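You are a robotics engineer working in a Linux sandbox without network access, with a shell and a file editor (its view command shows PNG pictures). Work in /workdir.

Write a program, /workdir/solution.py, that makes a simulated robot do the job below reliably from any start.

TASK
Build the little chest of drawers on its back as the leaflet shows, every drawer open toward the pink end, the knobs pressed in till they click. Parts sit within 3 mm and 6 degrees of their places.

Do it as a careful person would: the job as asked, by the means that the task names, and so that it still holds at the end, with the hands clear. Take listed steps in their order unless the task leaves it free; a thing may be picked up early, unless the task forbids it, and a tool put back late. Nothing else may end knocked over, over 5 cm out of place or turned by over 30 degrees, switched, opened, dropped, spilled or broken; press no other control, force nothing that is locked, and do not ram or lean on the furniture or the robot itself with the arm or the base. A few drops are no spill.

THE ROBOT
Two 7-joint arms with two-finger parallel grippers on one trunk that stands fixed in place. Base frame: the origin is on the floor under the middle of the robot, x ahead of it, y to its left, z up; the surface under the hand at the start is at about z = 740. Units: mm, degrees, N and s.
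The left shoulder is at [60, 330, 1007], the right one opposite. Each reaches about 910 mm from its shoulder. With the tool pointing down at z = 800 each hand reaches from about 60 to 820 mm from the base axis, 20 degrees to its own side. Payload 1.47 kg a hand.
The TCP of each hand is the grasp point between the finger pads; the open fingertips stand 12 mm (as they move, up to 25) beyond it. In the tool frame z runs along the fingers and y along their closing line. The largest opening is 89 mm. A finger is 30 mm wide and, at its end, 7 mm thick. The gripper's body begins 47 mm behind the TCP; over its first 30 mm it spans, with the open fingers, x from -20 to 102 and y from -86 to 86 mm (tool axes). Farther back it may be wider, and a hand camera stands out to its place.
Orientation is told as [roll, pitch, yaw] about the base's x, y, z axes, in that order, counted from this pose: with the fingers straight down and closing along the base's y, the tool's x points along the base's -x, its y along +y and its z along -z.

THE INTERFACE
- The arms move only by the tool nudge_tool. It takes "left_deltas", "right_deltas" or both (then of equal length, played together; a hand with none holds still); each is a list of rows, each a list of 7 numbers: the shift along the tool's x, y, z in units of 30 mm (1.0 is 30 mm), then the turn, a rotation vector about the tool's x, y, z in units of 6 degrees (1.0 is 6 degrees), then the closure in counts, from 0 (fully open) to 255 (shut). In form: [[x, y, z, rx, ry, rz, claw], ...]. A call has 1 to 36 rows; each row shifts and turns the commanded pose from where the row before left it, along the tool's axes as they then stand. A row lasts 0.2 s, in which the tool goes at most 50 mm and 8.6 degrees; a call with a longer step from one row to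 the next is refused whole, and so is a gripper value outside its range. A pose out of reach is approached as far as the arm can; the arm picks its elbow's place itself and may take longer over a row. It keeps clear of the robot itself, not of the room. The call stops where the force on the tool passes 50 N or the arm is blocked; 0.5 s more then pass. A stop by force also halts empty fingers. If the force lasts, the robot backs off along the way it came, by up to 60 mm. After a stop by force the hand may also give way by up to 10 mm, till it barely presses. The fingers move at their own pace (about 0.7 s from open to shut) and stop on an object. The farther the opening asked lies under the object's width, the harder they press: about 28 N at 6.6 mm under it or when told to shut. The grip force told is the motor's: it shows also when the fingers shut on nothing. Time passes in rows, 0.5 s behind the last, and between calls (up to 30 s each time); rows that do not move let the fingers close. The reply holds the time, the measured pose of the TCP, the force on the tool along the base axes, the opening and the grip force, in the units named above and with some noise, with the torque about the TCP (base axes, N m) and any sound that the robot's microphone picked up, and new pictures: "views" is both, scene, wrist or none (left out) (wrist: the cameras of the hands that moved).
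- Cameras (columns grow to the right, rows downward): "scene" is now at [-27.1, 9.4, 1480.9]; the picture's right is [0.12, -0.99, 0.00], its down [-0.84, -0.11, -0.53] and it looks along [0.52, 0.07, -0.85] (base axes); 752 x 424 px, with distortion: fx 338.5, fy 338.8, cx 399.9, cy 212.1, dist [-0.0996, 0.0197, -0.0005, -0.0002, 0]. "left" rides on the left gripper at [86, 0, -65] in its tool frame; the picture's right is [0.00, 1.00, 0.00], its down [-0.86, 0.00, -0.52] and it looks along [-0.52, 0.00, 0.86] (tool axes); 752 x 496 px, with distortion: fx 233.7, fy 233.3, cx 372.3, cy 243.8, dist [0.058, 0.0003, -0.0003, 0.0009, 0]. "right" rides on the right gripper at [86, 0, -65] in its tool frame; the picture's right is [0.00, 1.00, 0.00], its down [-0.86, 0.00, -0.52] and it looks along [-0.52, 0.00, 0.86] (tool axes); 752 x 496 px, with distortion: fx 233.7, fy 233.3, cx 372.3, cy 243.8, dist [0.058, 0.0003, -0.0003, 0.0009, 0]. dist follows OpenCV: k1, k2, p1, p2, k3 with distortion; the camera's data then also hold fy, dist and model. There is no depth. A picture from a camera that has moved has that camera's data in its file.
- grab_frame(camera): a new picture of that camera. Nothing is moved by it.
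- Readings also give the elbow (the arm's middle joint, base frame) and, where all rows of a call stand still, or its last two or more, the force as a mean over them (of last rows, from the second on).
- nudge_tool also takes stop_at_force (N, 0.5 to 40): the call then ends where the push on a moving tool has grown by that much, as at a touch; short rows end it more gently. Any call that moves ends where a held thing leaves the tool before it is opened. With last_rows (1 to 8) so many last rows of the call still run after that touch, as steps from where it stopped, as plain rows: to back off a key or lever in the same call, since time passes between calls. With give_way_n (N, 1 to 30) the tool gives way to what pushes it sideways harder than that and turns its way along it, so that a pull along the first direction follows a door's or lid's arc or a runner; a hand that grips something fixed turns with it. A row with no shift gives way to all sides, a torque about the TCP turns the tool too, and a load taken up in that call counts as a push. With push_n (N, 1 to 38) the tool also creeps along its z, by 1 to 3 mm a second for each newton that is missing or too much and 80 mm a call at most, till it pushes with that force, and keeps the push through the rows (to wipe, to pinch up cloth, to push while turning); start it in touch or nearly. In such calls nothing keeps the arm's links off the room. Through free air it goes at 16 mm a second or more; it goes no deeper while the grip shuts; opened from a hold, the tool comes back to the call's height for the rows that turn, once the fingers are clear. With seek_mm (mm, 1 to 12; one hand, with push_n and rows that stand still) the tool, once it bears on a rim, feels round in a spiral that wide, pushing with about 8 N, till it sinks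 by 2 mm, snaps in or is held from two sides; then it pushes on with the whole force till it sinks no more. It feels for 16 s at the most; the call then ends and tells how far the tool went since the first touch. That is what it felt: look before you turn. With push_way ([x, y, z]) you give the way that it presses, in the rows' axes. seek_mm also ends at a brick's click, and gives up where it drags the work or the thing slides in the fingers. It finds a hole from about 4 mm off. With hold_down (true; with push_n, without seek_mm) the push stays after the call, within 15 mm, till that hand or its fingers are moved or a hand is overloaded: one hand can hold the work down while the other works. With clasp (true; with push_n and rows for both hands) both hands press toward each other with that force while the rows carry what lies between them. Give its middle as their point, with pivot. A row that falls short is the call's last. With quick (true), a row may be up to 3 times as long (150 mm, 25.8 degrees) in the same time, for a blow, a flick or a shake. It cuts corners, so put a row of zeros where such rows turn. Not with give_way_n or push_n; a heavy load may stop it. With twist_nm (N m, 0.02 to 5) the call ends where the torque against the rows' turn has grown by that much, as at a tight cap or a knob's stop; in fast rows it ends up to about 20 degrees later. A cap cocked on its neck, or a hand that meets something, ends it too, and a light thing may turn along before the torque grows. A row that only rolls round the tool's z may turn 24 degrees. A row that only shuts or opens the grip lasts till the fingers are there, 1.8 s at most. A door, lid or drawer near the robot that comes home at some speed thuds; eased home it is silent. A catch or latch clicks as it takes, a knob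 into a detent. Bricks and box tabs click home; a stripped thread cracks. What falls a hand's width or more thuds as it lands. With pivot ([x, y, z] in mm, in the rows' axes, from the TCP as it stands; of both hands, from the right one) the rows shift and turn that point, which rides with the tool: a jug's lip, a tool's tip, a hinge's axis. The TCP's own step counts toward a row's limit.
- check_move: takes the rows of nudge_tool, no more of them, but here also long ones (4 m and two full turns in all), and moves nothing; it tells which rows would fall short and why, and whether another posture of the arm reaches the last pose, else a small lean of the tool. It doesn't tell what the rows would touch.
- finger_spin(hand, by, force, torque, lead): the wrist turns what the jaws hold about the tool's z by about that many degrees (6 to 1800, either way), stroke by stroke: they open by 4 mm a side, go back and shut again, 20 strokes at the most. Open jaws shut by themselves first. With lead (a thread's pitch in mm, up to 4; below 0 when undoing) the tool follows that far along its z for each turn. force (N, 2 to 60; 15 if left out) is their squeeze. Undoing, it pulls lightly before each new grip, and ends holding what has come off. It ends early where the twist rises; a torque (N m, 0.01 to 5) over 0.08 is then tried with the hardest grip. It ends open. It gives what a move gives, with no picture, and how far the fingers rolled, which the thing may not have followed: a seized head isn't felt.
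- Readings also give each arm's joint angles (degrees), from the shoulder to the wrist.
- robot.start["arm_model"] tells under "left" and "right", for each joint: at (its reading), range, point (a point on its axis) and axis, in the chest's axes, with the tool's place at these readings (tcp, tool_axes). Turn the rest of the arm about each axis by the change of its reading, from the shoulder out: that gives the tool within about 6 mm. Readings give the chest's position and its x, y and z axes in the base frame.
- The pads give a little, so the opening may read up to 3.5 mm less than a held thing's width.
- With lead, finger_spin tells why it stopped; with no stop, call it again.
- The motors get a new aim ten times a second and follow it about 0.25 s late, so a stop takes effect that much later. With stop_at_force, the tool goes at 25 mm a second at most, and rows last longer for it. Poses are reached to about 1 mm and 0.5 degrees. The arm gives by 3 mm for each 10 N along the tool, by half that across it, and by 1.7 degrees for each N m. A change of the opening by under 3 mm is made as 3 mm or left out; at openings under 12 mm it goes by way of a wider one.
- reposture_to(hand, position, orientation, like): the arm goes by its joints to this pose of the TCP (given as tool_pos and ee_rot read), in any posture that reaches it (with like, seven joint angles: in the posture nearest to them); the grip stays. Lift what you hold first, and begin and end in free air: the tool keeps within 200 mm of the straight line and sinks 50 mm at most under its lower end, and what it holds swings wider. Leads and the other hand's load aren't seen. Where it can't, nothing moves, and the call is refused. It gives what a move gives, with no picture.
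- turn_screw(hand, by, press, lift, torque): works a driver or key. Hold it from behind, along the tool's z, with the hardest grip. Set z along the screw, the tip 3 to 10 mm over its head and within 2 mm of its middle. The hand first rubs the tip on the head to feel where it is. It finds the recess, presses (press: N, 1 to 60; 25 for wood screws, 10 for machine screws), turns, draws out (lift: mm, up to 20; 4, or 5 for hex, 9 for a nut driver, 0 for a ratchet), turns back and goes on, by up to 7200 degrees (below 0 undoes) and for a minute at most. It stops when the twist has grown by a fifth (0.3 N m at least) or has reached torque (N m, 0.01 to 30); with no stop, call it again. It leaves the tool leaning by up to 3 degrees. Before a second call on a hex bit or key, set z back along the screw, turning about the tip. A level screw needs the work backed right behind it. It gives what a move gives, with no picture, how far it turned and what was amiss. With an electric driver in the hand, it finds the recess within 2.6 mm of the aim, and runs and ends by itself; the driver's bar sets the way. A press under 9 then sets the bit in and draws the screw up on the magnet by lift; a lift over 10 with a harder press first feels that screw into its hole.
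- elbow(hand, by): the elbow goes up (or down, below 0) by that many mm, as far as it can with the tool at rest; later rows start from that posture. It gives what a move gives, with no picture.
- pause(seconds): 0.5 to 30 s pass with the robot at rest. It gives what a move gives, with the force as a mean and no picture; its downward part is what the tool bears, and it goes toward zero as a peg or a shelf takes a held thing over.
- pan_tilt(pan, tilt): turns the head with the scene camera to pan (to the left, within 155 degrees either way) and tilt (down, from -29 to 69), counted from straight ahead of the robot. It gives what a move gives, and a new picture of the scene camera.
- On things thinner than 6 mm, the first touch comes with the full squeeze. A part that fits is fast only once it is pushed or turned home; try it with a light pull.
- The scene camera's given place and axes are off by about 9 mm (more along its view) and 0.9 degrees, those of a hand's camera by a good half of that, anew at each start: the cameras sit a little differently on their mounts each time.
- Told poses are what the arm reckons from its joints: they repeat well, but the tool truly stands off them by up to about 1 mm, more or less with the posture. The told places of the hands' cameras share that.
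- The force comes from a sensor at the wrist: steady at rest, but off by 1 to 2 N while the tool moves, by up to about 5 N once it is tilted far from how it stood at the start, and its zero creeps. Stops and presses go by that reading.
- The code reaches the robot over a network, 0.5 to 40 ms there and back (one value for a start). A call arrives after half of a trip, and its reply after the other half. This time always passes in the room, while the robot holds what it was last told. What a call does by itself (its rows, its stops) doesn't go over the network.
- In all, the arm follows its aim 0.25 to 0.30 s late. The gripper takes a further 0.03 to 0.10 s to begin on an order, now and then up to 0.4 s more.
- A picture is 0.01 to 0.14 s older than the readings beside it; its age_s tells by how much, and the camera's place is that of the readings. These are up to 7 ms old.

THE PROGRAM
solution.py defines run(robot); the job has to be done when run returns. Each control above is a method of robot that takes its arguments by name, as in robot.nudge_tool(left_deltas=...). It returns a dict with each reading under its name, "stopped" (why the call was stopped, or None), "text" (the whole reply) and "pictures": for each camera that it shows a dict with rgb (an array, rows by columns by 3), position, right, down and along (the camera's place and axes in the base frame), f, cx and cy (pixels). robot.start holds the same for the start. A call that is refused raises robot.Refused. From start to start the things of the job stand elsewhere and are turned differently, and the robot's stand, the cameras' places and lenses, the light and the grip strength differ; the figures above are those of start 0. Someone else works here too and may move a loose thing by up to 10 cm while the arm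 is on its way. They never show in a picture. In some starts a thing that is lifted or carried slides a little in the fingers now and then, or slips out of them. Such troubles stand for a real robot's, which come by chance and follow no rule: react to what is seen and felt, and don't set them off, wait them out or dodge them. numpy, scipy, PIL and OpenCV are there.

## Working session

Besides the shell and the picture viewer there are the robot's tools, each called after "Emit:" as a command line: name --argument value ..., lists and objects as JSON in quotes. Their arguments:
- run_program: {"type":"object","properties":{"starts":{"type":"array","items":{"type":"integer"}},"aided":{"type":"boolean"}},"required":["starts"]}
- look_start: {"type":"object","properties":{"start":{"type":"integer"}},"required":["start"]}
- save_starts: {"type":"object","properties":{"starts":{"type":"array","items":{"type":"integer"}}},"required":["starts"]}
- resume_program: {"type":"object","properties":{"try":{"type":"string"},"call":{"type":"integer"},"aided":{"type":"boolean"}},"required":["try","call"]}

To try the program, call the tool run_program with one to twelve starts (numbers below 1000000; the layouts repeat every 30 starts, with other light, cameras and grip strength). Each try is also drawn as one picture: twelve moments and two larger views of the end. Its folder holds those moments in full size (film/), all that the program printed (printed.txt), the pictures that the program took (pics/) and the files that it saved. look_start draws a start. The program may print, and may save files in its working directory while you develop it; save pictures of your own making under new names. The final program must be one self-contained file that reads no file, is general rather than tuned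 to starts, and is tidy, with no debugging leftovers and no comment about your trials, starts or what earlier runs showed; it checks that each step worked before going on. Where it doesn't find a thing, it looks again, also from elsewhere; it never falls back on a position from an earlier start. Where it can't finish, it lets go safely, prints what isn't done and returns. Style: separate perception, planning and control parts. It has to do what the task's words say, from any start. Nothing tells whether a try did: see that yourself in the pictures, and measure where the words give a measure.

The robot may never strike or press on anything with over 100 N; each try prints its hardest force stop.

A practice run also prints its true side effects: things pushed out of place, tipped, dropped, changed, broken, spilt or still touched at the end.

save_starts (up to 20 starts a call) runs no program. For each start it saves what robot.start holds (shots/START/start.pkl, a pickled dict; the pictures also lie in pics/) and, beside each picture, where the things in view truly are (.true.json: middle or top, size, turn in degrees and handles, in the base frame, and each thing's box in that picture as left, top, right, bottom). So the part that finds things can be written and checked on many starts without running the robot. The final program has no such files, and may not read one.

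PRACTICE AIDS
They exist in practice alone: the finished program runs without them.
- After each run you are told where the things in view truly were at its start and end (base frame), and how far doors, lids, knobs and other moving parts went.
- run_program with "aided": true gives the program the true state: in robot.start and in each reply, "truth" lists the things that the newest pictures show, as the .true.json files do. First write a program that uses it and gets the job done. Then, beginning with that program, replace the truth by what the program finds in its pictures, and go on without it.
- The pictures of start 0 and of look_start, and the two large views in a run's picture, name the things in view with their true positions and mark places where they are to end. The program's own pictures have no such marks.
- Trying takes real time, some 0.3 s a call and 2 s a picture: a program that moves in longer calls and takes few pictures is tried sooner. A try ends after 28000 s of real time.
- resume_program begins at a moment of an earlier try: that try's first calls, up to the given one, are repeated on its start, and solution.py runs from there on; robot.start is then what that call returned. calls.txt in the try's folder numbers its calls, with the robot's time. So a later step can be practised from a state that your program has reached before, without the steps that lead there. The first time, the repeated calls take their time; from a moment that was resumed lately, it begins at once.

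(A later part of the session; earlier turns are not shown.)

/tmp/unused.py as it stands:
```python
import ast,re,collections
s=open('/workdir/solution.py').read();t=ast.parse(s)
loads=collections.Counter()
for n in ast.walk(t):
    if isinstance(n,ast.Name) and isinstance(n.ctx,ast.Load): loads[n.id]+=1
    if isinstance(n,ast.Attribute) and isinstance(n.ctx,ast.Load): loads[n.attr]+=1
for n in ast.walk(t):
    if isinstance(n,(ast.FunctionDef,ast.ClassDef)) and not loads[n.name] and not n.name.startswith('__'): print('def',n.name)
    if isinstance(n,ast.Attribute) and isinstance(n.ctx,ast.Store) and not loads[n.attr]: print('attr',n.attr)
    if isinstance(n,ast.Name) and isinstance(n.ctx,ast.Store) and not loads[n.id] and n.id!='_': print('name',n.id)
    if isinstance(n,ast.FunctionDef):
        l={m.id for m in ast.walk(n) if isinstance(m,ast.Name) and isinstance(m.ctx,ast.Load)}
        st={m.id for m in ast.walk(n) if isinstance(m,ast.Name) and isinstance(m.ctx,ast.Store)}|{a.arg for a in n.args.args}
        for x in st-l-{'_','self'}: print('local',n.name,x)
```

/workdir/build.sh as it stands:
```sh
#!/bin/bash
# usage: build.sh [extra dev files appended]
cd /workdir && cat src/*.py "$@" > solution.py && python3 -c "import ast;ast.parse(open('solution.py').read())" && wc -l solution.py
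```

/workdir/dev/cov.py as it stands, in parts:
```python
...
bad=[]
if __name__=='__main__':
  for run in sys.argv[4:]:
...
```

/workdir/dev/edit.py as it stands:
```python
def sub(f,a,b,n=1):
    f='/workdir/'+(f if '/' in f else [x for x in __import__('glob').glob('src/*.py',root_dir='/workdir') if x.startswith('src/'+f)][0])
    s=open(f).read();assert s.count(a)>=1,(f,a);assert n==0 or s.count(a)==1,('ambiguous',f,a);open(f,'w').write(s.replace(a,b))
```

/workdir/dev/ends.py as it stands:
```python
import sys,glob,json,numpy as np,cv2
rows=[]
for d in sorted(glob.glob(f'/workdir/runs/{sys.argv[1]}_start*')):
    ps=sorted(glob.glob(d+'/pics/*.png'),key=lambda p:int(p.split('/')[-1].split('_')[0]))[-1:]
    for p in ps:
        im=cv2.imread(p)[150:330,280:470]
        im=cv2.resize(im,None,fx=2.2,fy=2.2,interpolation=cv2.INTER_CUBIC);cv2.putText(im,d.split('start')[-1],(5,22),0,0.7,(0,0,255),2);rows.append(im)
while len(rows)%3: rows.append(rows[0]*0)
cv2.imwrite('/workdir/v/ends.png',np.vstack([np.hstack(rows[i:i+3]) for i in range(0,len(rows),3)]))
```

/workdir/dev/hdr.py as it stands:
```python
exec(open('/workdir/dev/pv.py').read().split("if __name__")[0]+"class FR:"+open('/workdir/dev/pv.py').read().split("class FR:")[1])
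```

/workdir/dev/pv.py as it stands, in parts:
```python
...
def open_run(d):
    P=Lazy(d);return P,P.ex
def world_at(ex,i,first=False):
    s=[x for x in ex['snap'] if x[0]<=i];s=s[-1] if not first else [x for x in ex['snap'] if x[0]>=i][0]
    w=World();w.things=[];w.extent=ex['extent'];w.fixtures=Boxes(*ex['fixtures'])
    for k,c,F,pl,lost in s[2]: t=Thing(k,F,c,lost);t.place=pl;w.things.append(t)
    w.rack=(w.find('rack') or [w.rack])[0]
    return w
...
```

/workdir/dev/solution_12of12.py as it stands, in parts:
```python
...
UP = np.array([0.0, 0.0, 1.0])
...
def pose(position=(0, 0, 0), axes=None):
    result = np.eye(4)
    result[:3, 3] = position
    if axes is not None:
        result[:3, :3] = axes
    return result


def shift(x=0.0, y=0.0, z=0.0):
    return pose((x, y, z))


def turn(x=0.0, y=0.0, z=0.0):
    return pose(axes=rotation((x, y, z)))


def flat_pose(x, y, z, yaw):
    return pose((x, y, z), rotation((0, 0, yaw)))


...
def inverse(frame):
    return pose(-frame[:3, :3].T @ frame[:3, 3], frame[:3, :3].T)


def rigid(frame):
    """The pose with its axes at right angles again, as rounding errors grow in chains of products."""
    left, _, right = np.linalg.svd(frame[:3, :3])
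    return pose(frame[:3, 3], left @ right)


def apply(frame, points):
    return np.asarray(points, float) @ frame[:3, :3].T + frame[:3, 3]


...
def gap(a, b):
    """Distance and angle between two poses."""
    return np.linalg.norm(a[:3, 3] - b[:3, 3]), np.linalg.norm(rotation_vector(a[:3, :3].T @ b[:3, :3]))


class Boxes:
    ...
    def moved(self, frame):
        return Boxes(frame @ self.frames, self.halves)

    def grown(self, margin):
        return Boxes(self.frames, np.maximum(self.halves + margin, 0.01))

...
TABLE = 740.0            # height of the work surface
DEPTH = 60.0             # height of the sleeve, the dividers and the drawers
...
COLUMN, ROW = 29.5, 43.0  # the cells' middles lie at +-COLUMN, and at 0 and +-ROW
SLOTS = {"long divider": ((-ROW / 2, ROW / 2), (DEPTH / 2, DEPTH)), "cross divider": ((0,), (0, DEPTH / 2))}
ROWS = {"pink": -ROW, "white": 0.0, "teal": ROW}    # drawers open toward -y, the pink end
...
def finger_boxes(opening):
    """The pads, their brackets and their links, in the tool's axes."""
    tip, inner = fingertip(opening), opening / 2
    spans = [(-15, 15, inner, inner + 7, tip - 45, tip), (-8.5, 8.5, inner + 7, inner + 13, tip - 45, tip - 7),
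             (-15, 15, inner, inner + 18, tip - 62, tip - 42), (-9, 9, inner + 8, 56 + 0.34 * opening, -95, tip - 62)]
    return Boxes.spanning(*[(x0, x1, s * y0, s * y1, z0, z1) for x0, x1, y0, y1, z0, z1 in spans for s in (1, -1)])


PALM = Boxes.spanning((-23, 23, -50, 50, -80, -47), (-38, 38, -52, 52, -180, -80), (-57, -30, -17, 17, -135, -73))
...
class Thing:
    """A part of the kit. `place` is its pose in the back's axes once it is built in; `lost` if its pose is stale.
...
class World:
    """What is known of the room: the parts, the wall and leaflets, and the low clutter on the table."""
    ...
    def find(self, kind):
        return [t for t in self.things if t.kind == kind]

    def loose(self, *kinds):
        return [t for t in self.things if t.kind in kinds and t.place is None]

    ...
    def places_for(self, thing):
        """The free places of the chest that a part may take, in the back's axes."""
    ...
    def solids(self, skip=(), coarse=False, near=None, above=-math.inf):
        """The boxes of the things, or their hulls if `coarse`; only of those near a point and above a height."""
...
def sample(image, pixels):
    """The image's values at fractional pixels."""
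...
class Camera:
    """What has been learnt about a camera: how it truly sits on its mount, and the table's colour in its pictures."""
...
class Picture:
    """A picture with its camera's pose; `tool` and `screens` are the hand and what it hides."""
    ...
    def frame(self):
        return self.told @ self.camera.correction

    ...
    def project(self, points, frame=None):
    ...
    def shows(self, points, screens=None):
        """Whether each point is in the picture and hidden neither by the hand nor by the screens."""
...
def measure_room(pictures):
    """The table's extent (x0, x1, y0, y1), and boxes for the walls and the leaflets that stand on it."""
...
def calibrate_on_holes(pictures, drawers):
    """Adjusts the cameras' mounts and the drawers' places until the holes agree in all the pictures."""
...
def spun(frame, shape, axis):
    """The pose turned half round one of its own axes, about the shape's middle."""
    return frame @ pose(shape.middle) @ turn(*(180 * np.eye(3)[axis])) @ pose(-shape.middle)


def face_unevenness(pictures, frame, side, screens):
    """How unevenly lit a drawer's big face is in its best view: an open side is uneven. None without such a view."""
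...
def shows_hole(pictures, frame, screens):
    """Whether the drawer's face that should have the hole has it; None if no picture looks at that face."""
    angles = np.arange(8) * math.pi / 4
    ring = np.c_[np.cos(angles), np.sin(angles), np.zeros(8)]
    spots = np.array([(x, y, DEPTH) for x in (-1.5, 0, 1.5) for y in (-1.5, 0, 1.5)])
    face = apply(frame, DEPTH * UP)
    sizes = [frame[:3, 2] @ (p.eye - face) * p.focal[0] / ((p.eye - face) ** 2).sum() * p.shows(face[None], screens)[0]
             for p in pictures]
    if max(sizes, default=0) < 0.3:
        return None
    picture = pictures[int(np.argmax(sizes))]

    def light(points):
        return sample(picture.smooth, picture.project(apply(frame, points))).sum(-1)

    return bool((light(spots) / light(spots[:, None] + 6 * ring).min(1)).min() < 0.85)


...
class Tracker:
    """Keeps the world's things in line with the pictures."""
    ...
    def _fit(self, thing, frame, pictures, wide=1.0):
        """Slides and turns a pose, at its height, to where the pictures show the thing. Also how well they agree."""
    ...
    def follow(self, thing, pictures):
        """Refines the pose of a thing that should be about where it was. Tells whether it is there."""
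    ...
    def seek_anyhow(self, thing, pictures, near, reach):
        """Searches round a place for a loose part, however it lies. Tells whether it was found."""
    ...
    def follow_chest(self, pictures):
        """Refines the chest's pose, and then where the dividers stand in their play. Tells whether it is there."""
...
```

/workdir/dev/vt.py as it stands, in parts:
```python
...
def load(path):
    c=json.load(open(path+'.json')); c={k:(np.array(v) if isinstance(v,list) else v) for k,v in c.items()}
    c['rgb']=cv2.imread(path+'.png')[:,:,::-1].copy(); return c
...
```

```bash
cd /workdir && cat > /tmp/r153.py <<'EOF'
exec(open('/workdir/dev/base.py').read())
D='runs/058_start153/pics/'
cams={k:Camera() for k in ('left','right','scene')}
MOUNT=rigid(pose([86,0,-65],np.array([[0,1,0],[-0.857,0,-0.515],[-0.515,0,0.857]]).T))
def pic(i,opening=89):
    f=glob.glob(D+f'{i:03d}_*.png')[0][:-4];name=f.split('_')[-1]
    p=Picture(vt.load(f),cams[name]);p.tool=p.told@inverse(MOUNT)
    p.screens=(finger_boxes(opening)+PALM).grown(1.0).moved(p.tool);p.i=i;return p
w=World();tr=Tracker(w)
S=[pic(i) for i in (9,12,16,18,21,27,30,32,36,39,41)]
truth=[('pink',363,-14,-88),('pink',464,-27,-66),('white',391,-89,5),('white',476,-132,-76),('teal',303,-146,-103),('teal',410,-168,-91)]
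ds=[Thing('drawer',flat_pose(x,y,TABLE,a),c) for c,x,y,a in truth]
print('cal',calibrate_on_holes(S,ds),[d.pose[:2,3] for d in ds])
w.extent,w.fixtures=measure_room(S)
back=flat_pose(511,102,TABLE,83)
print(ROWS)
if (back@shift(0,ROWS['pink'],0))[0,3]<511: back=back@turn(z=180)
b=w.find('back')[0];b.pose=back;b.lost=False
for kind in ('sleeve','long divider','cross divider','drawer'):
    for t in w.find(kind):
        pls=w.places_for(t)
        if t.colour=='pink':
            if any(o.colour=='pink' and o.place is not None for o in w.things): continue
            pls=sorted(pls,key=lambda p:-(back@p)[1,3])
        t.place=pls[0];t.pose=back@pls[0];t.lost=False
thing=w.loose('drawer')[0]
def votes(P,F):
    sc=w.solids([thing],coarse=True).grown(2)
    return [None if u is None else round(u,3) for u in (face_unevenness(P,F,s,sc) for s in (-1,1))],[shows_hole(P,e,sc) for e in (F,spun(F,thing.shape,1))]
def tell(n): print(n,thing.middle,'front',thing.pose[:3,2],'mouth',-thing.pose[:3,1])
if __name__=='__main__':
  for base in (452,472):
    A=[pic(base),pic(base+3),pic(base+5)];C=[pic(base+7),pic(base+10)];G=pic(base+15,60)
    print(tr.follow_chest(A+C))
    print(tr.seek_anyhow(thing,A,np.array([430,-20,760.]),190));tell('far');print(votes(A,thing.pose))
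    print(tr.seek_anyhow(thing,C+A[:2],thing.middle,30));tell('close');print(votes(C+A[:2],thing.pose))
    for p in A+C+[G]: print('  ',p.i,votes([p],thing.pose))
    before=thing.pose
    print(tr.follow(thing,[G]),gap(before,thing.pose));tell('grasp')
EOF
python3 /tmp/r153.py
```

```text
cal 46 [array([362.5 , -14.48]), array([462.98, -27.3 ]), array([389.9 , -89.25]), array([ 475.09, -131.82]), array([ 302.15, -145.95]), array([ 409.25, -168.12])]
{'pink': -43.0, 'white': 0.0, 'teal': 43.0}
True
True
far [417.13 -12.36 758.8 ] front [-1.   -0.03  0.  ] mouth [0. 0. 1.]
([0.138, None], [None, False])
True
close [417.16 -12.38 758.8 ] front [-1.   -0.04  0.  ] mouth [0. 0. 1.]
([0.113, None], [None, False])
   452 ([0.157, None], [None, None])
   455 ([0.138, None], [None, False])
   457 ([0.124, None], [None, None])
   459 ([0.113, None], [None, None])
   462 ([0.203, None], [None, None])
   467 ([0.193, None], [None, True])
True (np.float64(60.0513757978577), np.float64(179.98434288764597))
grasp [417.11 -12.4  758.8 ] front [ 1.    0.04 -0.  ] mouth [0. 0. 1.]
True
True
far [417.27 -12.61 758.8 ] front [-1.   -0.04  0.  ] mouth [0. 0. 1.]
([0.139, None], [None, False])
True
close [417.21 -12.43 758.8 ] front [-1.   -0.04  0.  ] mouth [ 0. -0.  1.]
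([0.203, None], [None, False])
   472 ([0.152, None], [None, None])
   475 ([0.14, None], [None, False])
   477 ([0.118, None], [None, None])
   479 ([0.111, None], [None, None])
   482 ([0.203, None], [None, None])
   487 ([0.196, None], [None, True])
True (np.float64(60.083746840438714), np.float64(179.86938880024417))
grasp [417.13 -12.42 758.8 ] front [ 1.    0.04 -0.  ] mouth [ 0. -0.  1.]
```

```bash
cd /workdir && grep -n "shows_hole" src/*.py; cat > /tmp/hs.py <<'EOF'
exec(open('/tmp/r153.py').read().split("if __name__")[0])
def stat(p,frame,screens):
    angles = np.arange(8) * math.pi / 4
    ring = np.c_[np.cos(angles), np.sin(angles), np.zeros(8)]
    spots = np.array([(x, y, DEPTH) for x in (-1.5, 0, 1.5) for y in (-1.5, 0, 1.5)])
    face = apply(frame, DEPTH * UP)
    size=frame[:3, 2] @ (p.eye - face) * p.focal[0] / ((p.eye - face) ** 2).sum() * p.shows(face[None], screens)[0]
    light=lambda points: sample(p.smooth, p.project(apply(frame, points))).sum(-1)
    return size,(light(spots) / light(spots[:, None] + 6 * ring).min(1)).min()
A=[pic(452),pic(455),pic(457)];tr.seek_anyhow(thing,A,np.array([430,-20,760.]),190);G=pic(467,60);tr.follow(thing,[G]);tell('true')
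sc=w.solids([thing],coarse=True).grown(2)
for i in (369,374,377,379,381,385,389,391,436,447,452,455,457,459,462,467,475,487,546,548):
    p=pic(i);print(i,np.round(stat(p,thing.pose,sc),2),np.round(stat(p,spun(thing.pose,thing.shape,1),sc),2))
EOF
python3 /tmp/hs.py; ls -d runs/*/log.pkl | wc -l
```

```text
src/45_tracking.py:26:def shows_hole(pictures, frame, screens):
src/45_tracking.py:118:                holes = [shows_hole(pictures, end, screens) for end in (option, spun(option, shape, 1))]
cal 46 [array([362.5 , -14.48]), array([462.98, -27.3 ]), array([389.9 , -89.25]), array([ 475.09, -131.82]), array([ 302.15, -145.95]), array([ 409.25, -168.12])]
{'pink': -43.0, 'white': 0.0, 'teal': 43.0}
true [417.02 -12.4  758.8 ] front [ 1.    0.04 -0.  ] mouth [0. 0. 1.]
369 [0.43 0.93] [-0.73  1.13]
374 [-0.14  1.27] [-0.    1.04]
377 [0.32 1.06] [-0.4   1.11]
379 [-0.27  1.15] [0.15 1.04]
381 [0.1  1.03] [-0.36  1.06]
385 [-0.37  1.05] [0.1  1.02]
389 [0.64 0.86] [-0.77  1.06]
391 [0.95 0.72] [-1.    1.13]
436 [0.42 0.52] [-0.49  1.07]
447 [0.35 0.73] [-0.43  1.06]
452 [-0.14  1.35] [0.   1.02]
455 [0.31 1.1 ] [-0.39  1.07]
457 [-0.28  1.18] [0.16 1.05]
459 [0.1  1.02] [-0.37  1.07]
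462 [-0.37  1.07] [0.1 1. ]
467 [0.64 0.71] [-0.77  1.07]
475 [0.32 1.02] [-0.39  1.09]
487 [0.64 0.74] [-0.77  1.07]
546 [0.43 0.84] [-0.73  1.1 ]
548 [0.7 0.7] [-1.02  1.03]
109
```

```bash
cd /workdir && cat > /tmp/hs2.py <<'EOF'
exec(open('/workdir/dev/hdr.py').read())
def stat(p,frame,screens):
    angles = np.arange(8) * math.pi / 4
    ring = np.c_[np.cos(angles), np.sin(angles), np.zeros(8)]
    spots = np.array([(x, y, DEPTH) for x in (-1.5, 0, 1.5) for y in (-1.5, 0, 1.5)])
    face = apply(frame, DEPTH * UP)
    size=frame[:3, 2] @ (p.eye - face) * p.focal[0] / ((p.eye - face) ** 2).sum() * p.shows(face[None], screens)[0]
    light=lambda points: sample(p.smooth, p.project(apply(frame, points))).sum(-1)
    return size,(light(spots) / light(spots[:, None] + 6 * ring).min(1)).min()
out=[]
for d in sorted(glob.glob('runs/*/log.pkl'))[-70:]:
    d=os.path.dirname(d)
    try: P,ex=open_run(d)
    except Exception as e: continue
    if 'snap' not in ex: continue
    for i in range(len(P)):
        s=[x for x in ex['snap'] if x[0]<=i]
        if not s or P.files[i] is None: continue
        if not any(k=='drawer' and not lost and pl is None and abs(F[2,2])<0.05 and F[2,3]<TABLE+30 for k,c,F,pl,lost in s[-1][2]): continue
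        try: w=world_at(ex,i);p=P[i]
        except Exception: continue
        for t in w.loose('drawer'):
            if not t.lost and abs(t.pose[2,2])<0.05 and t.pose[2,3]<TABLE+30:
                sc=w.solids([t],coarse=True).grown(2)
                a,b=stat(p,t.pose,sc),stat(p,spun(t.pose,t.shape,1),sc)
                if max(a[0],b[0])<0.3: continue
                F,m=Tracker(w)._fit(t,t.pose,[p])
                if m<0.55 or gap(F,t.pose)[0]>3: continue
                out.append((d[5:],i,t.colour,'front' if a[0]>b[0] else 'rear',*max(a,b)))
pickle.dump(out,open('/tmp/hs.pkl','wb'))
for side in ('front','rear'):
    for lo,hi in ((.3,.4),(.4,.5),(.5,.6),(.6,.75),(.75,3)):
        print(side,lo,hi,np.sort([o[5] for o in out if o[3]==side and lo<=o[4]<hi]))
EOF
timeout 550 python3 /tmp/hs2.py
```

```text
front 0.3 0.4 [0.7  1.08]
front 0.4 0.5 []
front 0.5 0.6 []
front 0.6 0.75 []
front 0.75 3 []
rear 0.3 0.4 [1.05]
rear 0.4 0.5 []
rear 0.5 0.6 [1.04 1.06]
rear 0.6 0.75 [1.02 1.05 1.1 ]
rear 0.75 3 [1.01 1.03 1.03]
```

```bash
cd /workdir && cat > /tmp/hs3.py <<'EOF'
exec(open('/tmp/hs2.py').read().split("out=[]")[0])
out=[]
for d in sorted(glob.glob('runs/*/log.pkl'))[-45:]:
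    d=os.path.dirname(d)
    try: P,ex=open_run(d)
    except Exception as e: continue
    if 'snap' not in ex or len(P)<60 or not ex['snap']: continue
    try: w=world_at(ex,0,True)
    except Exception: continue
    n=ex['snap'][0][0]
    if n<10: continue
    for i in range(max(4,n-10),n):
        if P.files[i] is None: continue
        p=P[i]
        for t in w.loose('drawer'):
            if t.lost or t.pose[2,2]<0.99: continue
            sc=w.solids([t],coarse=True).grown(2);h=t.shape.half[0]
            a=stat(p,t.pose,sc)
            if a[0]>0.3: out.append((t.colour,'front',*a))
            for s in (-1,1):
                a=stat(p,t.pose@shift(s*h,0,30)@turn(0,90*s,0)@shift(z=-DEPTH),sc)
                if a[0]>0.3: out.append((t.colour,'plain',*a))
for side in ('front','plain'):
  for c in ROWS:
    for lo,hi in ((.3,.55),(.55,3)):
        v=[o[3] for o in out if o[:2]==(c,side) and lo<=o[2]<hi]
        print(side,c,lo,hi,len(v),np.percentile(v,[0,1,5,50,95,99,100]) if v else '')
EOF
timeout 550 python3 /tmp/hs3.py
```

```text
front pink 0.3 0.55 83 [0.24 0.24 0.32 1.   1.29 2.04 4.05]
front pink 0.55 3 322 [0.09 0.12 0.23 0.97 1.37 1.7  2.02]
front white 0.3 0.55 0 
front white 0.55 3 0 
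front teal 0.3 0.55 64 [0.11 0.14 0.27 1.01 1.35 1.51 1.65]
front teal 0.55 3 295 [0.06 0.09 0.16 1.   1.41 1.97 2.62]
plain pink 0.3 0.55 139 [0.97 0.99 1.   1.03 1.09 1.2  2.42]
plain pink 0.55 3 14 [1.   1.   1.01 1.03 1.06 1.07 1.07]
plain white 0.3 0.55 0 
plain white 0.55 3 0 
plain teal 0.3 0.55 189 [0.94 0.96 0.98 1.03 1.14 2.04 2.56]
plain teal 0.55 3 28 [0.92 0.92 0.92 1.02 1.08 1.1  1.11]
```

```bash
cd /workdir && python3 - <<'EOF'
s=open('/tmp/hs3.py').read()
s=s.replace("try: w=world_at(ex,0,True)","try: w=world_at(ex,ex['snap'][0][0])")
s=s.replace("        p=P[i]\n","        p=P[i]\n        later=[P.log[j]['correction'] for j in range(n,len(P)) if P.files[j] and P.files[j].endswith(p.name)]\n        if not later: continue\n        p.camera.correction=later[0]\n")
open('/tmp/hs3.py','w').write(s)
EOF
timeout 550 python3 /tmp/hs3.py
```

```text
front pink 0.3 0.55 88 [0.19 0.2  0.22 0.51 1.11 1.32 1.65]
front pink 0.55 3 318 [0.05 0.09 0.16 0.36 1.22 1.76 2.05]
front white 0.3 0.55 51 [0.26 0.27 0.33 0.63 0.97 1.23 1.3 ]
front white 0.55 3 376 [0.08 0.14 0.17 0.37 1.24 1.47 1.73]
front teal 0.3 0.55 66 [0.1  0.14 0.18 0.46 1.14 1.35 1.7 ]
front teal 0.55 3 292 [0.03 0.06 0.11 0.4  1.36 1.95 2.81]
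plain pink 0.3 0.55 139 [0.97 0.99 1.01 1.03 1.08 1.1  2.43]
plain pink 0.55 3 13 [1.   1.   1.   1.02 1.06 1.07 1.07]
plain white 0.3 0.55 125 [0.96 0.97 1.01 1.04 1.09 1.13 1.15]
plain white 0.55 3 2 [1.02 1.02 1.02 1.03 1.04 1.04 1.04]
plain teal 0.3 0.55 182 [0.95 0.97 0.99 1.03 1.08 1.17 1.27]
plain teal 0.55 3 28 [0.96 0.97 0.99 1.02 1.07 1.1  1.1 ]
```

```bash
cd /workdir && python3 - <<'EOF'
exec(open('/workdir/dev/edit.py').read())
sub('45','''has it; None if no picture looks at that face."""''','''has it; None if no picture is good enough to tell."""''')
sub('45','''    return bool((light(spots) / light(spots[:, None] + 6 * ring).min(1)).min() < 0.85)
''','''    dark = bool((light(spots) / light(spots[:, None] + 6 * ring).min(1)).min() < 0.9)
    return dark if dark or max(sizes) > 0.55 else None
''')
EOF
sed -n 26,43p src/45_tracking.py; python3 /tmp/r153.py | grep -v "^   "; awk 'length>120' src/*.py; ./build.sh; python3 /tmp/unused.py; diff dev/solution_12of12.py solution.py; md5sum solution.py
```

```text
def shows_hole(pictures, frame, screens):
    """Whether the drawer's face that should have the hole has it; None if no picture is good enough to tell."""
    angles = np.arange(8) * math.pi / 4
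    ring = np.c_[np.cos(angles), np.sin(angles), np.zeros(8)]
    spots = np.array([(x, y, DEPTH) for x in (-1.5, 0, 1.5) for y in (-1.5, 0, 1.5)])
    face = apply(frame, DEPTH * UP)
    sizes = [frame[:3, 2] @ (p.eye - face) * p.focal[0] / ((p.eye - face) ** 2).sum() * p.shows(face[None], screens)[0]
             for p in pictures]
    if max(sizes, default=0) < 0.3:
        return None
    picture = pictures[int(np.argmax(sizes))]

    def light(points):
        return sample(picture.smooth, picture.project(apply(frame, points))).sum(-1)

    dark = bool((light(spots) / light(spots[:, None] + 6 * ring).min(1)).min() < 0.9)
    return dark if dark or max(sizes) > 0.55 else None

cal 46 [array([362.5 , -14.48]), array([462.98, -27.3 ]), array([389.9 , -89.25]), array([ 475.09, -131.82]), array([ 302.15, -145.95]), array([ 409.25, -168.12])]
{'pink': -43.0, 'white': 0.0, 'teal': 43.0}
True
True
far [417.41 -12.29 758.8 ] front [1.   0.03 0.  ] mouth [-0.  0.  1.]
([0.138, None], [None, None])
True
close [417.4  -12.37 758.8 ] front [1.   0.04 0.  ] mouth [-0.  0.  1.]
([0.113, None], [None, None])
True (np.float64(0.13466695953309998), np.float64(0.13250633793094901))
grasp [417.28 -12.4  758.8 ] front [1.   0.04 0.  ] mouth [-0.  0.  1.]
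True
True
far [417.43 -12.48 758.8 ] front [1.   0.03 0.  ] mouth [-0.  0.  1.]
([0.139, None], [None, None])
True
close [417.4  -12.41 758.8 ] front [ 1.    0.04 -0.  ] mouth [0. 0. 1.]
([0.202, None], [None, None])
True (np.float64(0.21378764029761912), np.float64(0.1052253113477521))
grasp [417.19 -12.41 758.8 ] front [ 1.    0.04 -0.  ] mouth [0. 0. 1.]
2950 solution.py
def run
1226c1226
<     """Whether the drawer's face that should have the hole has it; None if no picture looks at that face."""
---
>     """Whether the drawer's face that should have the hole has it; None if no picture is good enough to tell."""
1240c1240,1241
<     return bool((light(spots) / light(spots[:, None] + 6 * ring).min(1)).min() < 0.85)
---
>     dark = bool((light(spots) / light(spots[:, None] + 6 * ring).min(1)).min() < 0.9)
>     return dark if dark or max(sizes) > 0.55 else None
8e55a3fff3f6db4cf7b7495cf4c324f4  solution.py
```

Emit:
run_program --starts '[154,155,156,157,158,159]'

```text
start 154: the program ran to its end; ended at 1253 s after 715 calls; force stops 0; side effects: none; picture: runs/059_start154/film.png
truly, at the start (base frame, mm): gold chest back middle [512.0, 169.0, 748.0], turned 99.0 degrees; blue chest sleeve middle [428.0, 375.0, 770.0], turned -110.0 degrees; two-slot divider middle [589.0, 350.0, 776.0], turned -90.0 degrees; one-slot divider middle [626.0, 350.0, 776.0], turned -90.0 degrees; one-slot divider middle [662.0, 350.0, 776.0], turned -90.0 degrees; pink little drawer middle [409.0, 2.0, 770.0], turned -100.0 degrees; pink little drawer middle [520.0, -1.0, 770.0], turned -86.0 degrees; white little drawer middle [435.0, -73.0, 770.0], turned -90.0 degrees; white little drawer middle [500.0, -92.0, 770.0], turned -92.0 degrees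; teal little drawer middle [437.0, -179.0, 770.0], turned 31.0 degrees; teal little drawer middle [550.0, -193.0, 770.0], turned 26.0 degrees; drawer knob middle [612.0, -68.0, 747.0], turned 156.0 degrees; drawer knob middle [645.0, 91.0, 747.0], turned -95.0 degrees; drawer knob middle [709.0, -151.0, 747.0], turned 41.0 degrees; drawer knob middle [723.0, -108.0, 747.0], turned 106.0 degrees; drawer knob middle [695.0, -57.0, 747.0], turned -107.0 degrees
truly, at the end (base frame, mm): gold chest back middle [515.0, 172.0, 748.0], turned 100.0 degrees; blue chest sleeve middle [515.0, 172.0, 773.0], turned -80.0 degrees; two-slot divider middle [516.0, 172.0, 773.0], turned -170.0 degrees; one-slot divider middle [494.0, 168.0, 773.0], turned -80.0 degrees; one-slot divider middle [537.0, 175.0, 773.0], turned 100.0 degrees; pink little drawer middle [553.0, 209.0, 773.0], turned 100.0 degrees; pink little drawer middle [563.0, 151.0, 773.0], turned 101.0 degrees; white little drawer middle [511.0, 202.0, 773.0], turned 100.0 degrees; white little drawer middle [520.0, 143.0, 773.0], turned 100.0 degrees; teal little drawer middle [478.0, 135.0, 773.0], turned 100.0 degrees; teal little drawer middle [468.0, 193.0, 773.0], turned 100.0 degrees; drawer knob middle [478.0, 135.0, 808.0], turned -30.0 degrees; drawer knob middle [563.0, 151.0, 808.0], turned 96.0 degrees; drawer knob middle [511.0, 202.0, 808.0], turned 173.0 degrees; drawer knob middle [553.0, 209.0, 808.0], turned -77.0 degrees; drawer knob middle [520.0, 143.0, 808.0], turned -76.0 degrees
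Setback: the sleeve is not where it was
Setback: the white drawer is not where it was
Setback: the left arm was stopped on its way: stopped (left hand): the held thing left the tool; the commanded pose is now the measured one
The chest is built.

start 155: the program ran to its end; ended at 938 s after 548 calls; force stops 0; side effects: none; picture: runs/059_start155/film.png
truly, at the start (base frame, mm): gold chest back middle [520.0, 100.0, 748.0], turned -107.0 degrees; blue chest sleeve middle [408.0, 307.0, 770.0], turned -73.0 degrees; two-slot divider middle [539.0, 300.0, 776.0], turned -90.0 degrees; one-slot divider middle [576.0, 300.0, 776.0], turned -90.0 degrees; one-slot divider middle [612.0, 300.0, 776.0], turned -90.0 degrees; pink little drawer middle [384.0, 11.0, 770.0], turned -122.0 degrees; pink little drawer middle [473.0, -39.0, 770.0], turned 79.0 degrees; white little drawer middle [310.0, -64.0, 770.0], turned 173.0 degrees; white little drawer middle [433.0, -122.0, 770.0], turned -90.0 degrees; teal little drawer middle [429.0, -268.0, 770.0], turned 175.0 degrees; teal little drawer middle [512.0, -181.0, 770.0], turned 119.0 degrees; drawer knob middle [531.0, -54.0, 747.0], turned 21.0 degrees; drawer knob middle [519.0, -262.0, 747.0], turned 19.0 degrees; drawer knob middle [636.0, -240.0, 747.0], turned 1.0 degrees; drawer knob middle [521.0, -120.0, 747.0], turned 50.0 degrees; drawer knob middle [661.0, -201.0, 747.0], turned 57.0 degrees
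truly, at the end (base frame, mm): gold chest back middle [523.0, 102.0, 748.0], turned -107.0 degrees; blue chest sleeve middle [523.0, 102.0, 773.0], turned -107.0 degrees; two-slot divider middle [523.0, 102.0, 773.0], turned -17.0 degrees; one-slot divider middle [544.0, 96.0, 773.0], turned -107.0 degrees; one-slot divider middle [503.0, 108.0, 773.0], turned 73.0 degrees; pink little drawer middle [573.0, 117.0, 773.0], turned 74.0 degrees; pink little drawer middle [556.0, 62.0, 773.0], turned 73.0 degrees; white little drawer middle [515.0, 73.0, 773.0], turned 73.0 degrees; white little drawer middle [532.0, 131.0, 773.0], turned 73.0 degrees; teal little drawer middle [491.0, 142.0, 773.0], turned 74.0 degrees; teal little drawer middle [474.0, 87.0, 773.0], turned 73.0 degrees; drawer knob middle [515.0, 73.0, 808.0], turned -107.0 degrees; drawer knob middle [474.0, 87.0, 808.0], turned 134.0 degrees; drawer knob middle [556.0, 62.0, 808.0], turned -127.0 degrees; drawer knob middle [573.0, 117.0, 808.0], turned -107.0 degrees; drawer knob middle [532.0, 131.0, 808.0], turned 148.0 degrees
The chest is built.

start 156: the program ran to its end; ended at 1046 s after 603 calls; force stops 0; side effects: none; picture: runs/059_start156/film.png
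truly, at the start (base frame, mm): gold chest back middle [495.0, 86.0, 748.0], turned -96.0 degrees; blue chest sleeve middle [378.0, 324.0, 770.0], turned 84.0 degrees; two-slot divider middle [539.0, 300.0, 776.0], turned -90.0 degrees; one-slot divider middle [576.0, 300.0, 776.0], turned -90.0 degrees; one-slot divider middle [612.0, 300.0, 776.0], turned -90.0 degrees; pink little drawer middle [309.0, 19.0, 770.0], turned -95.0 degrees; pink little drawer middle [456.0, -36.0, 770.0], turned -70.0 degrees; white little drawer middle [327.0, -85.0, 770.0], turned -17.0 degrees; white little drawer middle [459.0, -129.0, 770.0], turned 28.0 degrees; teal little drawer middle [350.0, -190.0, 770.0], turned 159.0 degrees; teal little drawer middle [492.0, -218.0, 770.0], turned -96.0 degrees; drawer knob middle [634.0, 169.0, 747.0], turned 82.0 degrees; drawer knob middle [613.0, 34.0, 747.0], turned 9.0 degrees; drawer knob middle [480.0, 197.0, 747.0], turned 120.0 degrees; drawer knob middle [544.0, -177.0, 747.0], turned 62.0 degrees; drawer knob middle [655.0, -204.0, 747.0], turned -153.0 degrees
truly, at the end (base frame, mm): gold chest back middle [494.0, 86.0, 748.0], turned -96.0 degrees; blue chest sleeve middle [495.0, 86.0, 773.0], turned 84.0 degrees; two-slot divider middle [495.0, 87.0, 773.0], turned -6.0 degrees; one-slot divider middle [474.0, 89.0, 773.0], turned -96.0 degrees; one-slot divider middle [516.0, 84.0, 773.0], turned -96.0 degrees; pink little drawer middle [535.0, 52.0, 773.0], turned 84.0 degrees; pink little drawer middle [541.0, 112.0, 773.0], turned 84.0 degrees; white little drawer middle [492.0, 57.0, 773.0], turned 84.0 degrees; white little drawer middle [498.0, 116.0, 773.0], turned 85.0 degrees; teal little drawer middle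 [456.0, 121.0, 773.0], turned 85.0 degrees; teal little drawer middle [449.0, 63.0, 773.0], turned 84.0 degrees; drawer knob middle [535.0, 52.0, 808.0], turned -111.0 degrees; drawer knob middle [541.0, 112.0, 808.0], turned -95.0 degrees; drawer knob middle [492.0, 57.0, 808.0], turned -116.0 degrees; drawer knob middle [449.0, 63.0, 808.0], turned 131.0 degrees; drawer knob middle [498.0, 116.0, 808.0], turned 154.0 degrees
Setback: the right arm was stopped on its way: stopped (right hand): the held thing left the tool; the commanded pose is now the measured one
The chest is built.

start 157: the program ran to its end; ended at 1122 s after 632 calls; force stops 0; side effects: none; picture: runs/059_start157/film.png
truly, at the start (base frame, mm): gold chest back middle [359.0, 232.0, 748.0], turned -155.0 degrees; blue chest sleeve middle [356.0, 448.0, 770.0], turned -75.0 degrees; two-slot divider middle [489.0, 400.0, 776.0], turned -90.0 degrees; one-slot divider middle [526.0, 400.0, 776.0], turned -90.0 degrees; one-slot divider middle [562.0, 400.0, 776.0], turned -90.0 degrees; pink little drawer middle [291.0, 54.0, 770.0], turned -137.0 degrees; pink little drawer middle [421.0, 80.0, 770.0], turned -64.0 degrees; white little drawer middle [301.0, -32.0, 770.0], turned -80.0 degrees; white little drawer middle [456.0, -15.0, 770.0], turned 121.0 degrees; teal little drawer middle [417.0, -166.0, 770.0], turned -19.0 degrees; teal little drawer middle [462.0, -98.0, 770.0], turned 179.0 degrees; drawer knob middle [589.0, 100.0, 747.0], turned -43.0 degrees; drawer knob middle [693.0, -57.0, 747.0], turned -100.0 degrees; drawer knob middle [389.0, -70.0, 747.0], turned 6.0 degrees; drawer knob middle [515.0, -53.0, 747.0], turned -5.0 degrees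; drawer knob middle [510.0, 192.0, 747.0], turned 33.0 degrees
truly, at the end (base frame, mm): gold chest back middle [363.0, 231.0, 748.0], turned -156.0 degrees; blue chest sleeve middle [363.0, 230.0, 773.0], turned -156.0 degrees; two-slot divider middle [364.0, 230.0, 773.0], turned 114.0 degrees; one-slot divider middle [355.0, 250.0, 773.0], turned -156.0 degrees; one-slot divider middle [372.0, 210.0, 773.0], turned -156.0 degrees; pink little drawer middle [355.0, 178.0, 773.0], turned 24.0 degrees; pink little drawer middle [408.0, 203.0, 773.0], turned 24.0 degrees; white little drawer middle [338.0, 217.0, 773.0], turned 24.0 degrees; white little drawer middle [391.0, 242.0, 773.0], turned 24.0 degrees; teal little drawer middle [318.0, 258.0, 773.0], turned 24.0 degrees; teal little drawer middle [373.0, 282.0, 773.0], turned 24.0 degrees; drawer knob middle [355.0, 178.0, 808.0], turned -57.0 degrees; drawer knob middle [318.0, 258.0, 808.0], turned -145.0 degrees; drawer knob middle [373.0, 282.0, 808.0], turned -155.0 degrees; drawer knob middle [391.0, 242.0, 808.0], turned -49.0 degrees; drawer knob middle [408.0, 203.0, 808.0], turned -66.0 degrees
Setback: the teal drawer is not where it was
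Setback: the fingers shut to 16.0 mm on the knob
The chest is built.

start 158: the program ran to its end; ended at 1013 s after 592 calls; force stops 0; side effects: none; picture: runs/059_start158/film.png
truly, at the start (base frame, mm): gold chest back middle [653.0, 141.0, 748.0], turned -92.0 degrees; blue chest sleeve middle [495.0, 329.0, 770.0], turned 29.0 degrees; two-slot divider middle [639.0, 300.0, 776.0], turned -90.0 degrees; one-slot divider middle [676.0, 300.0, 776.0], turned -90.0 degrees; one-slot divider middle [712.0, 300.0, 776.0], turned -90.0 degrees; pink little drawer middle [405.0, 40.0, 770.0], turned -96.0 degrees; pink little drawer middle [520.0, 48.0, 770.0], turned -98.0 degrees; white little drawer middle [462.0, -61.0, 770.0], turned -127.0 degrees; white little drawer middle [601.0, -130.0, 770.0], turned 29.0 degrees; teal little drawer middle [496.0, -265.0, 770.0], turned -86.0 degrees; teal little drawer middle [453.0, -183.0, 770.0], turned -93.0 degrees; drawer knob middle [764.0, -268.0, 747.0], turned 49.0 degrees; drawer knob middle [828.0, -207.0, 747.0], turned 165.0 degrees; drawer knob middle [742.0, -103.0, 747.0], turned -173.0 degrees; drawer knob middle [741.0, -58.0, 747.0], turned 174.0 degrees; drawer knob middle [719.0, 29.0, 747.0], turned 99.0 degrees
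truly, at the end (base frame, mm): gold chest back middle [655.0, 140.0, 748.0], turned -92.0 degrees; blue chest sleeve middle [655.0, 140.0, 773.0], turned 88.0 degrees; two-slot divider middle [655.0, 140.0, 773.0], turned 178.0 degrees; one-slot divider middle [634.0, 141.0, 773.0], turned -92.0 degrees; one-slot divider middle [677.0, 139.0, 773.0], turned -92.0 degrees; pink little drawer middle [699.0, 168.0, 773.0], turned 88.0 degrees; pink little drawer middle [698.0, 109.0, 773.0], turned 88.0 degrees; white little drawer middle [655.0, 110.0, 773.0], turned 88.0 degrees; white little drawer middle [656.0, 170.0, 773.0], turned 88.0 degrees; teal little drawer middle [611.0, 112.0, 773.0], turned 88.0 degrees; teal little drawer middle [614.0, 171.0, 773.0], turned 88.0 degrees; drawer knob middle [699.0, 168.0, 808.0], turned -92.0 degrees; drawer knob middle [655.0, 110.0, 808.0], turned -101.0 degrees; drawer knob middle [611.0, 112.0, 808.0], turned -125.0 degrees; drawer knob middle [614.0, 171.0, 808.0], turned 130.0 degrees; drawer knob middle [698.0, 109.0, 808.0], turned -102.0 degrees
The chest is built.

start 159: the program ran to its end; ended at 1069 s after 605 calls; force stops 0; side effects: none; picture: runs/059_start159/film.png
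truly, at the start (base frame, mm): gold chest back middle [552.0, 86.0, 748.0], turned -81.0 degrees; blue chest sleeve middle [499.0, 334.0, 770.0], turned 31.0 degrees; two-slot divider middle [639.0, 300.0, 776.0], turned -90.0 degrees; one-slot divider middle [676.0, 300.0, 776.0], turned -90.0 degrees; one-slot divider middle [712.0, 300.0, 776.0], turned -90.0 degrees; pink little drawer middle [390.0, -68.0, 770.0], turned 67.0 degrees; pink little drawer middle [517.0, -40.0, 770.0], turned -92.0 degrees; white little drawer middle [462.0, -130.0, 770.0], turned -71.0 degrees; white little drawer middle [543.0, -129.0, 770.0], turned -51.0 degrees; teal little drawer middle [469.0, -231.0, 770.0], turned -108.0 degrees; teal little drawer middle [582.0, -220.0, 770.0], turned 57.0 degrees; drawer knob middle [655.0, 200.0, 747.0], turned -154.0 degrees; drawer knob middle [625.0, -88.0, 747.0], turned 130.0 degrees; drawer knob middle [617.0, -36.0, 747.0], turned -58.0 degrees; drawer knob middle [784.0, -193.0, 747.0], turned 157.0 degrees; drawer knob middle [600.0, -282.0, 747.0], turned 155.0 degrees
truly, at the end (base frame, mm): gold chest back middle [558.0, 87.0, 748.0], turned -81.0 degrees; blue chest sleeve middle [559.0, 87.0, 773.0], turned 99.0 degrees; two-slot divider middle [559.0, 86.0, 773.0], turned 9.0 degrees; one-slot divider middle [538.0, 83.0, 773.0], turned 99.0 degrees; one-slot divider middle [580.0, 90.0, 773.0], turned -81.0 degrees; pink little drawer middle [597.0, 123.0, 773.0], turned 99.0 degrees; pink little drawer middle [606.0, 63.0, 773.0], turned 99.0 degrees; white little drawer middle [564.0, 57.0, 773.0], turned 99.0 degrees; white little drawer middle [555.0, 117.0, 773.0], turned 99.0 degrees; teal little drawer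 middle [521.0, 50.0, 773.0], turned 99.0 degrees; teal little drawer middle [512.0, 109.0, 773.0], turned 98.0 degrees; drawer knob middle [564.0, 57.0, 808.0], turned -112.0 degrees; drawer knob middle [606.0, 63.0, 808.0], turned -67.0 degrees; drawer knob middle [555.0, 116.0, 808.0], turned 177.0 degrees; drawer knob middle [512.0, 109.0, 808.0], turned 159.0 degrees; drawer knob middle [597.0, 123.0, 808.0], turned 143.0 degrees
truly, parts that move: brown postal box inner wall turns from 90 (shut) to 0 (open) degrees: 0 at the start, 0 to 0 on the way, 0 at the end; brown postal box wall top turns from 90 (shut) to 0 (open) degrees: 0 at the start, 0 to 0 on the way, 0 at the end; brown postal box right front ear turns from 90 (shut) to 0 (open) degrees: 0 at the start, 0 to 0 on the way, 0 at the end
The chest is built.
```

```bash
cd /workdir && md5sum solution.py runs/059_*/solution.py && ls runs | tail -8 && python3 dev/ends.py 059
```

```text
8e55a3fff3f6db4cf7b7495cf4c324f4  solution.py
8e55a3fff3f6db4cf7b7495cf4c324f4  runs/059_start154/solution.py
8e55a3fff3f6db4cf7b7495cf4c324f4  runs/059_start155/solution.py
8e55a3fff3f6db4cf7b7495cf4c324f4  runs/059_start156/solution.py
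8e55a3fff3f6db4cf7b7495cf4c324f4  runs/059_start157/solution.py
8e55a3fff3f6db4cf7b7495cf4c324f4  runs/059_start158/solution.py
8e55a3fff3f6db4cf7b7495cf4c324f4  runs/059_start159/solution.py
058_start152
058_start153
059_start154
059_start155
059_start156
059_start157
059_start158
059_start159
```

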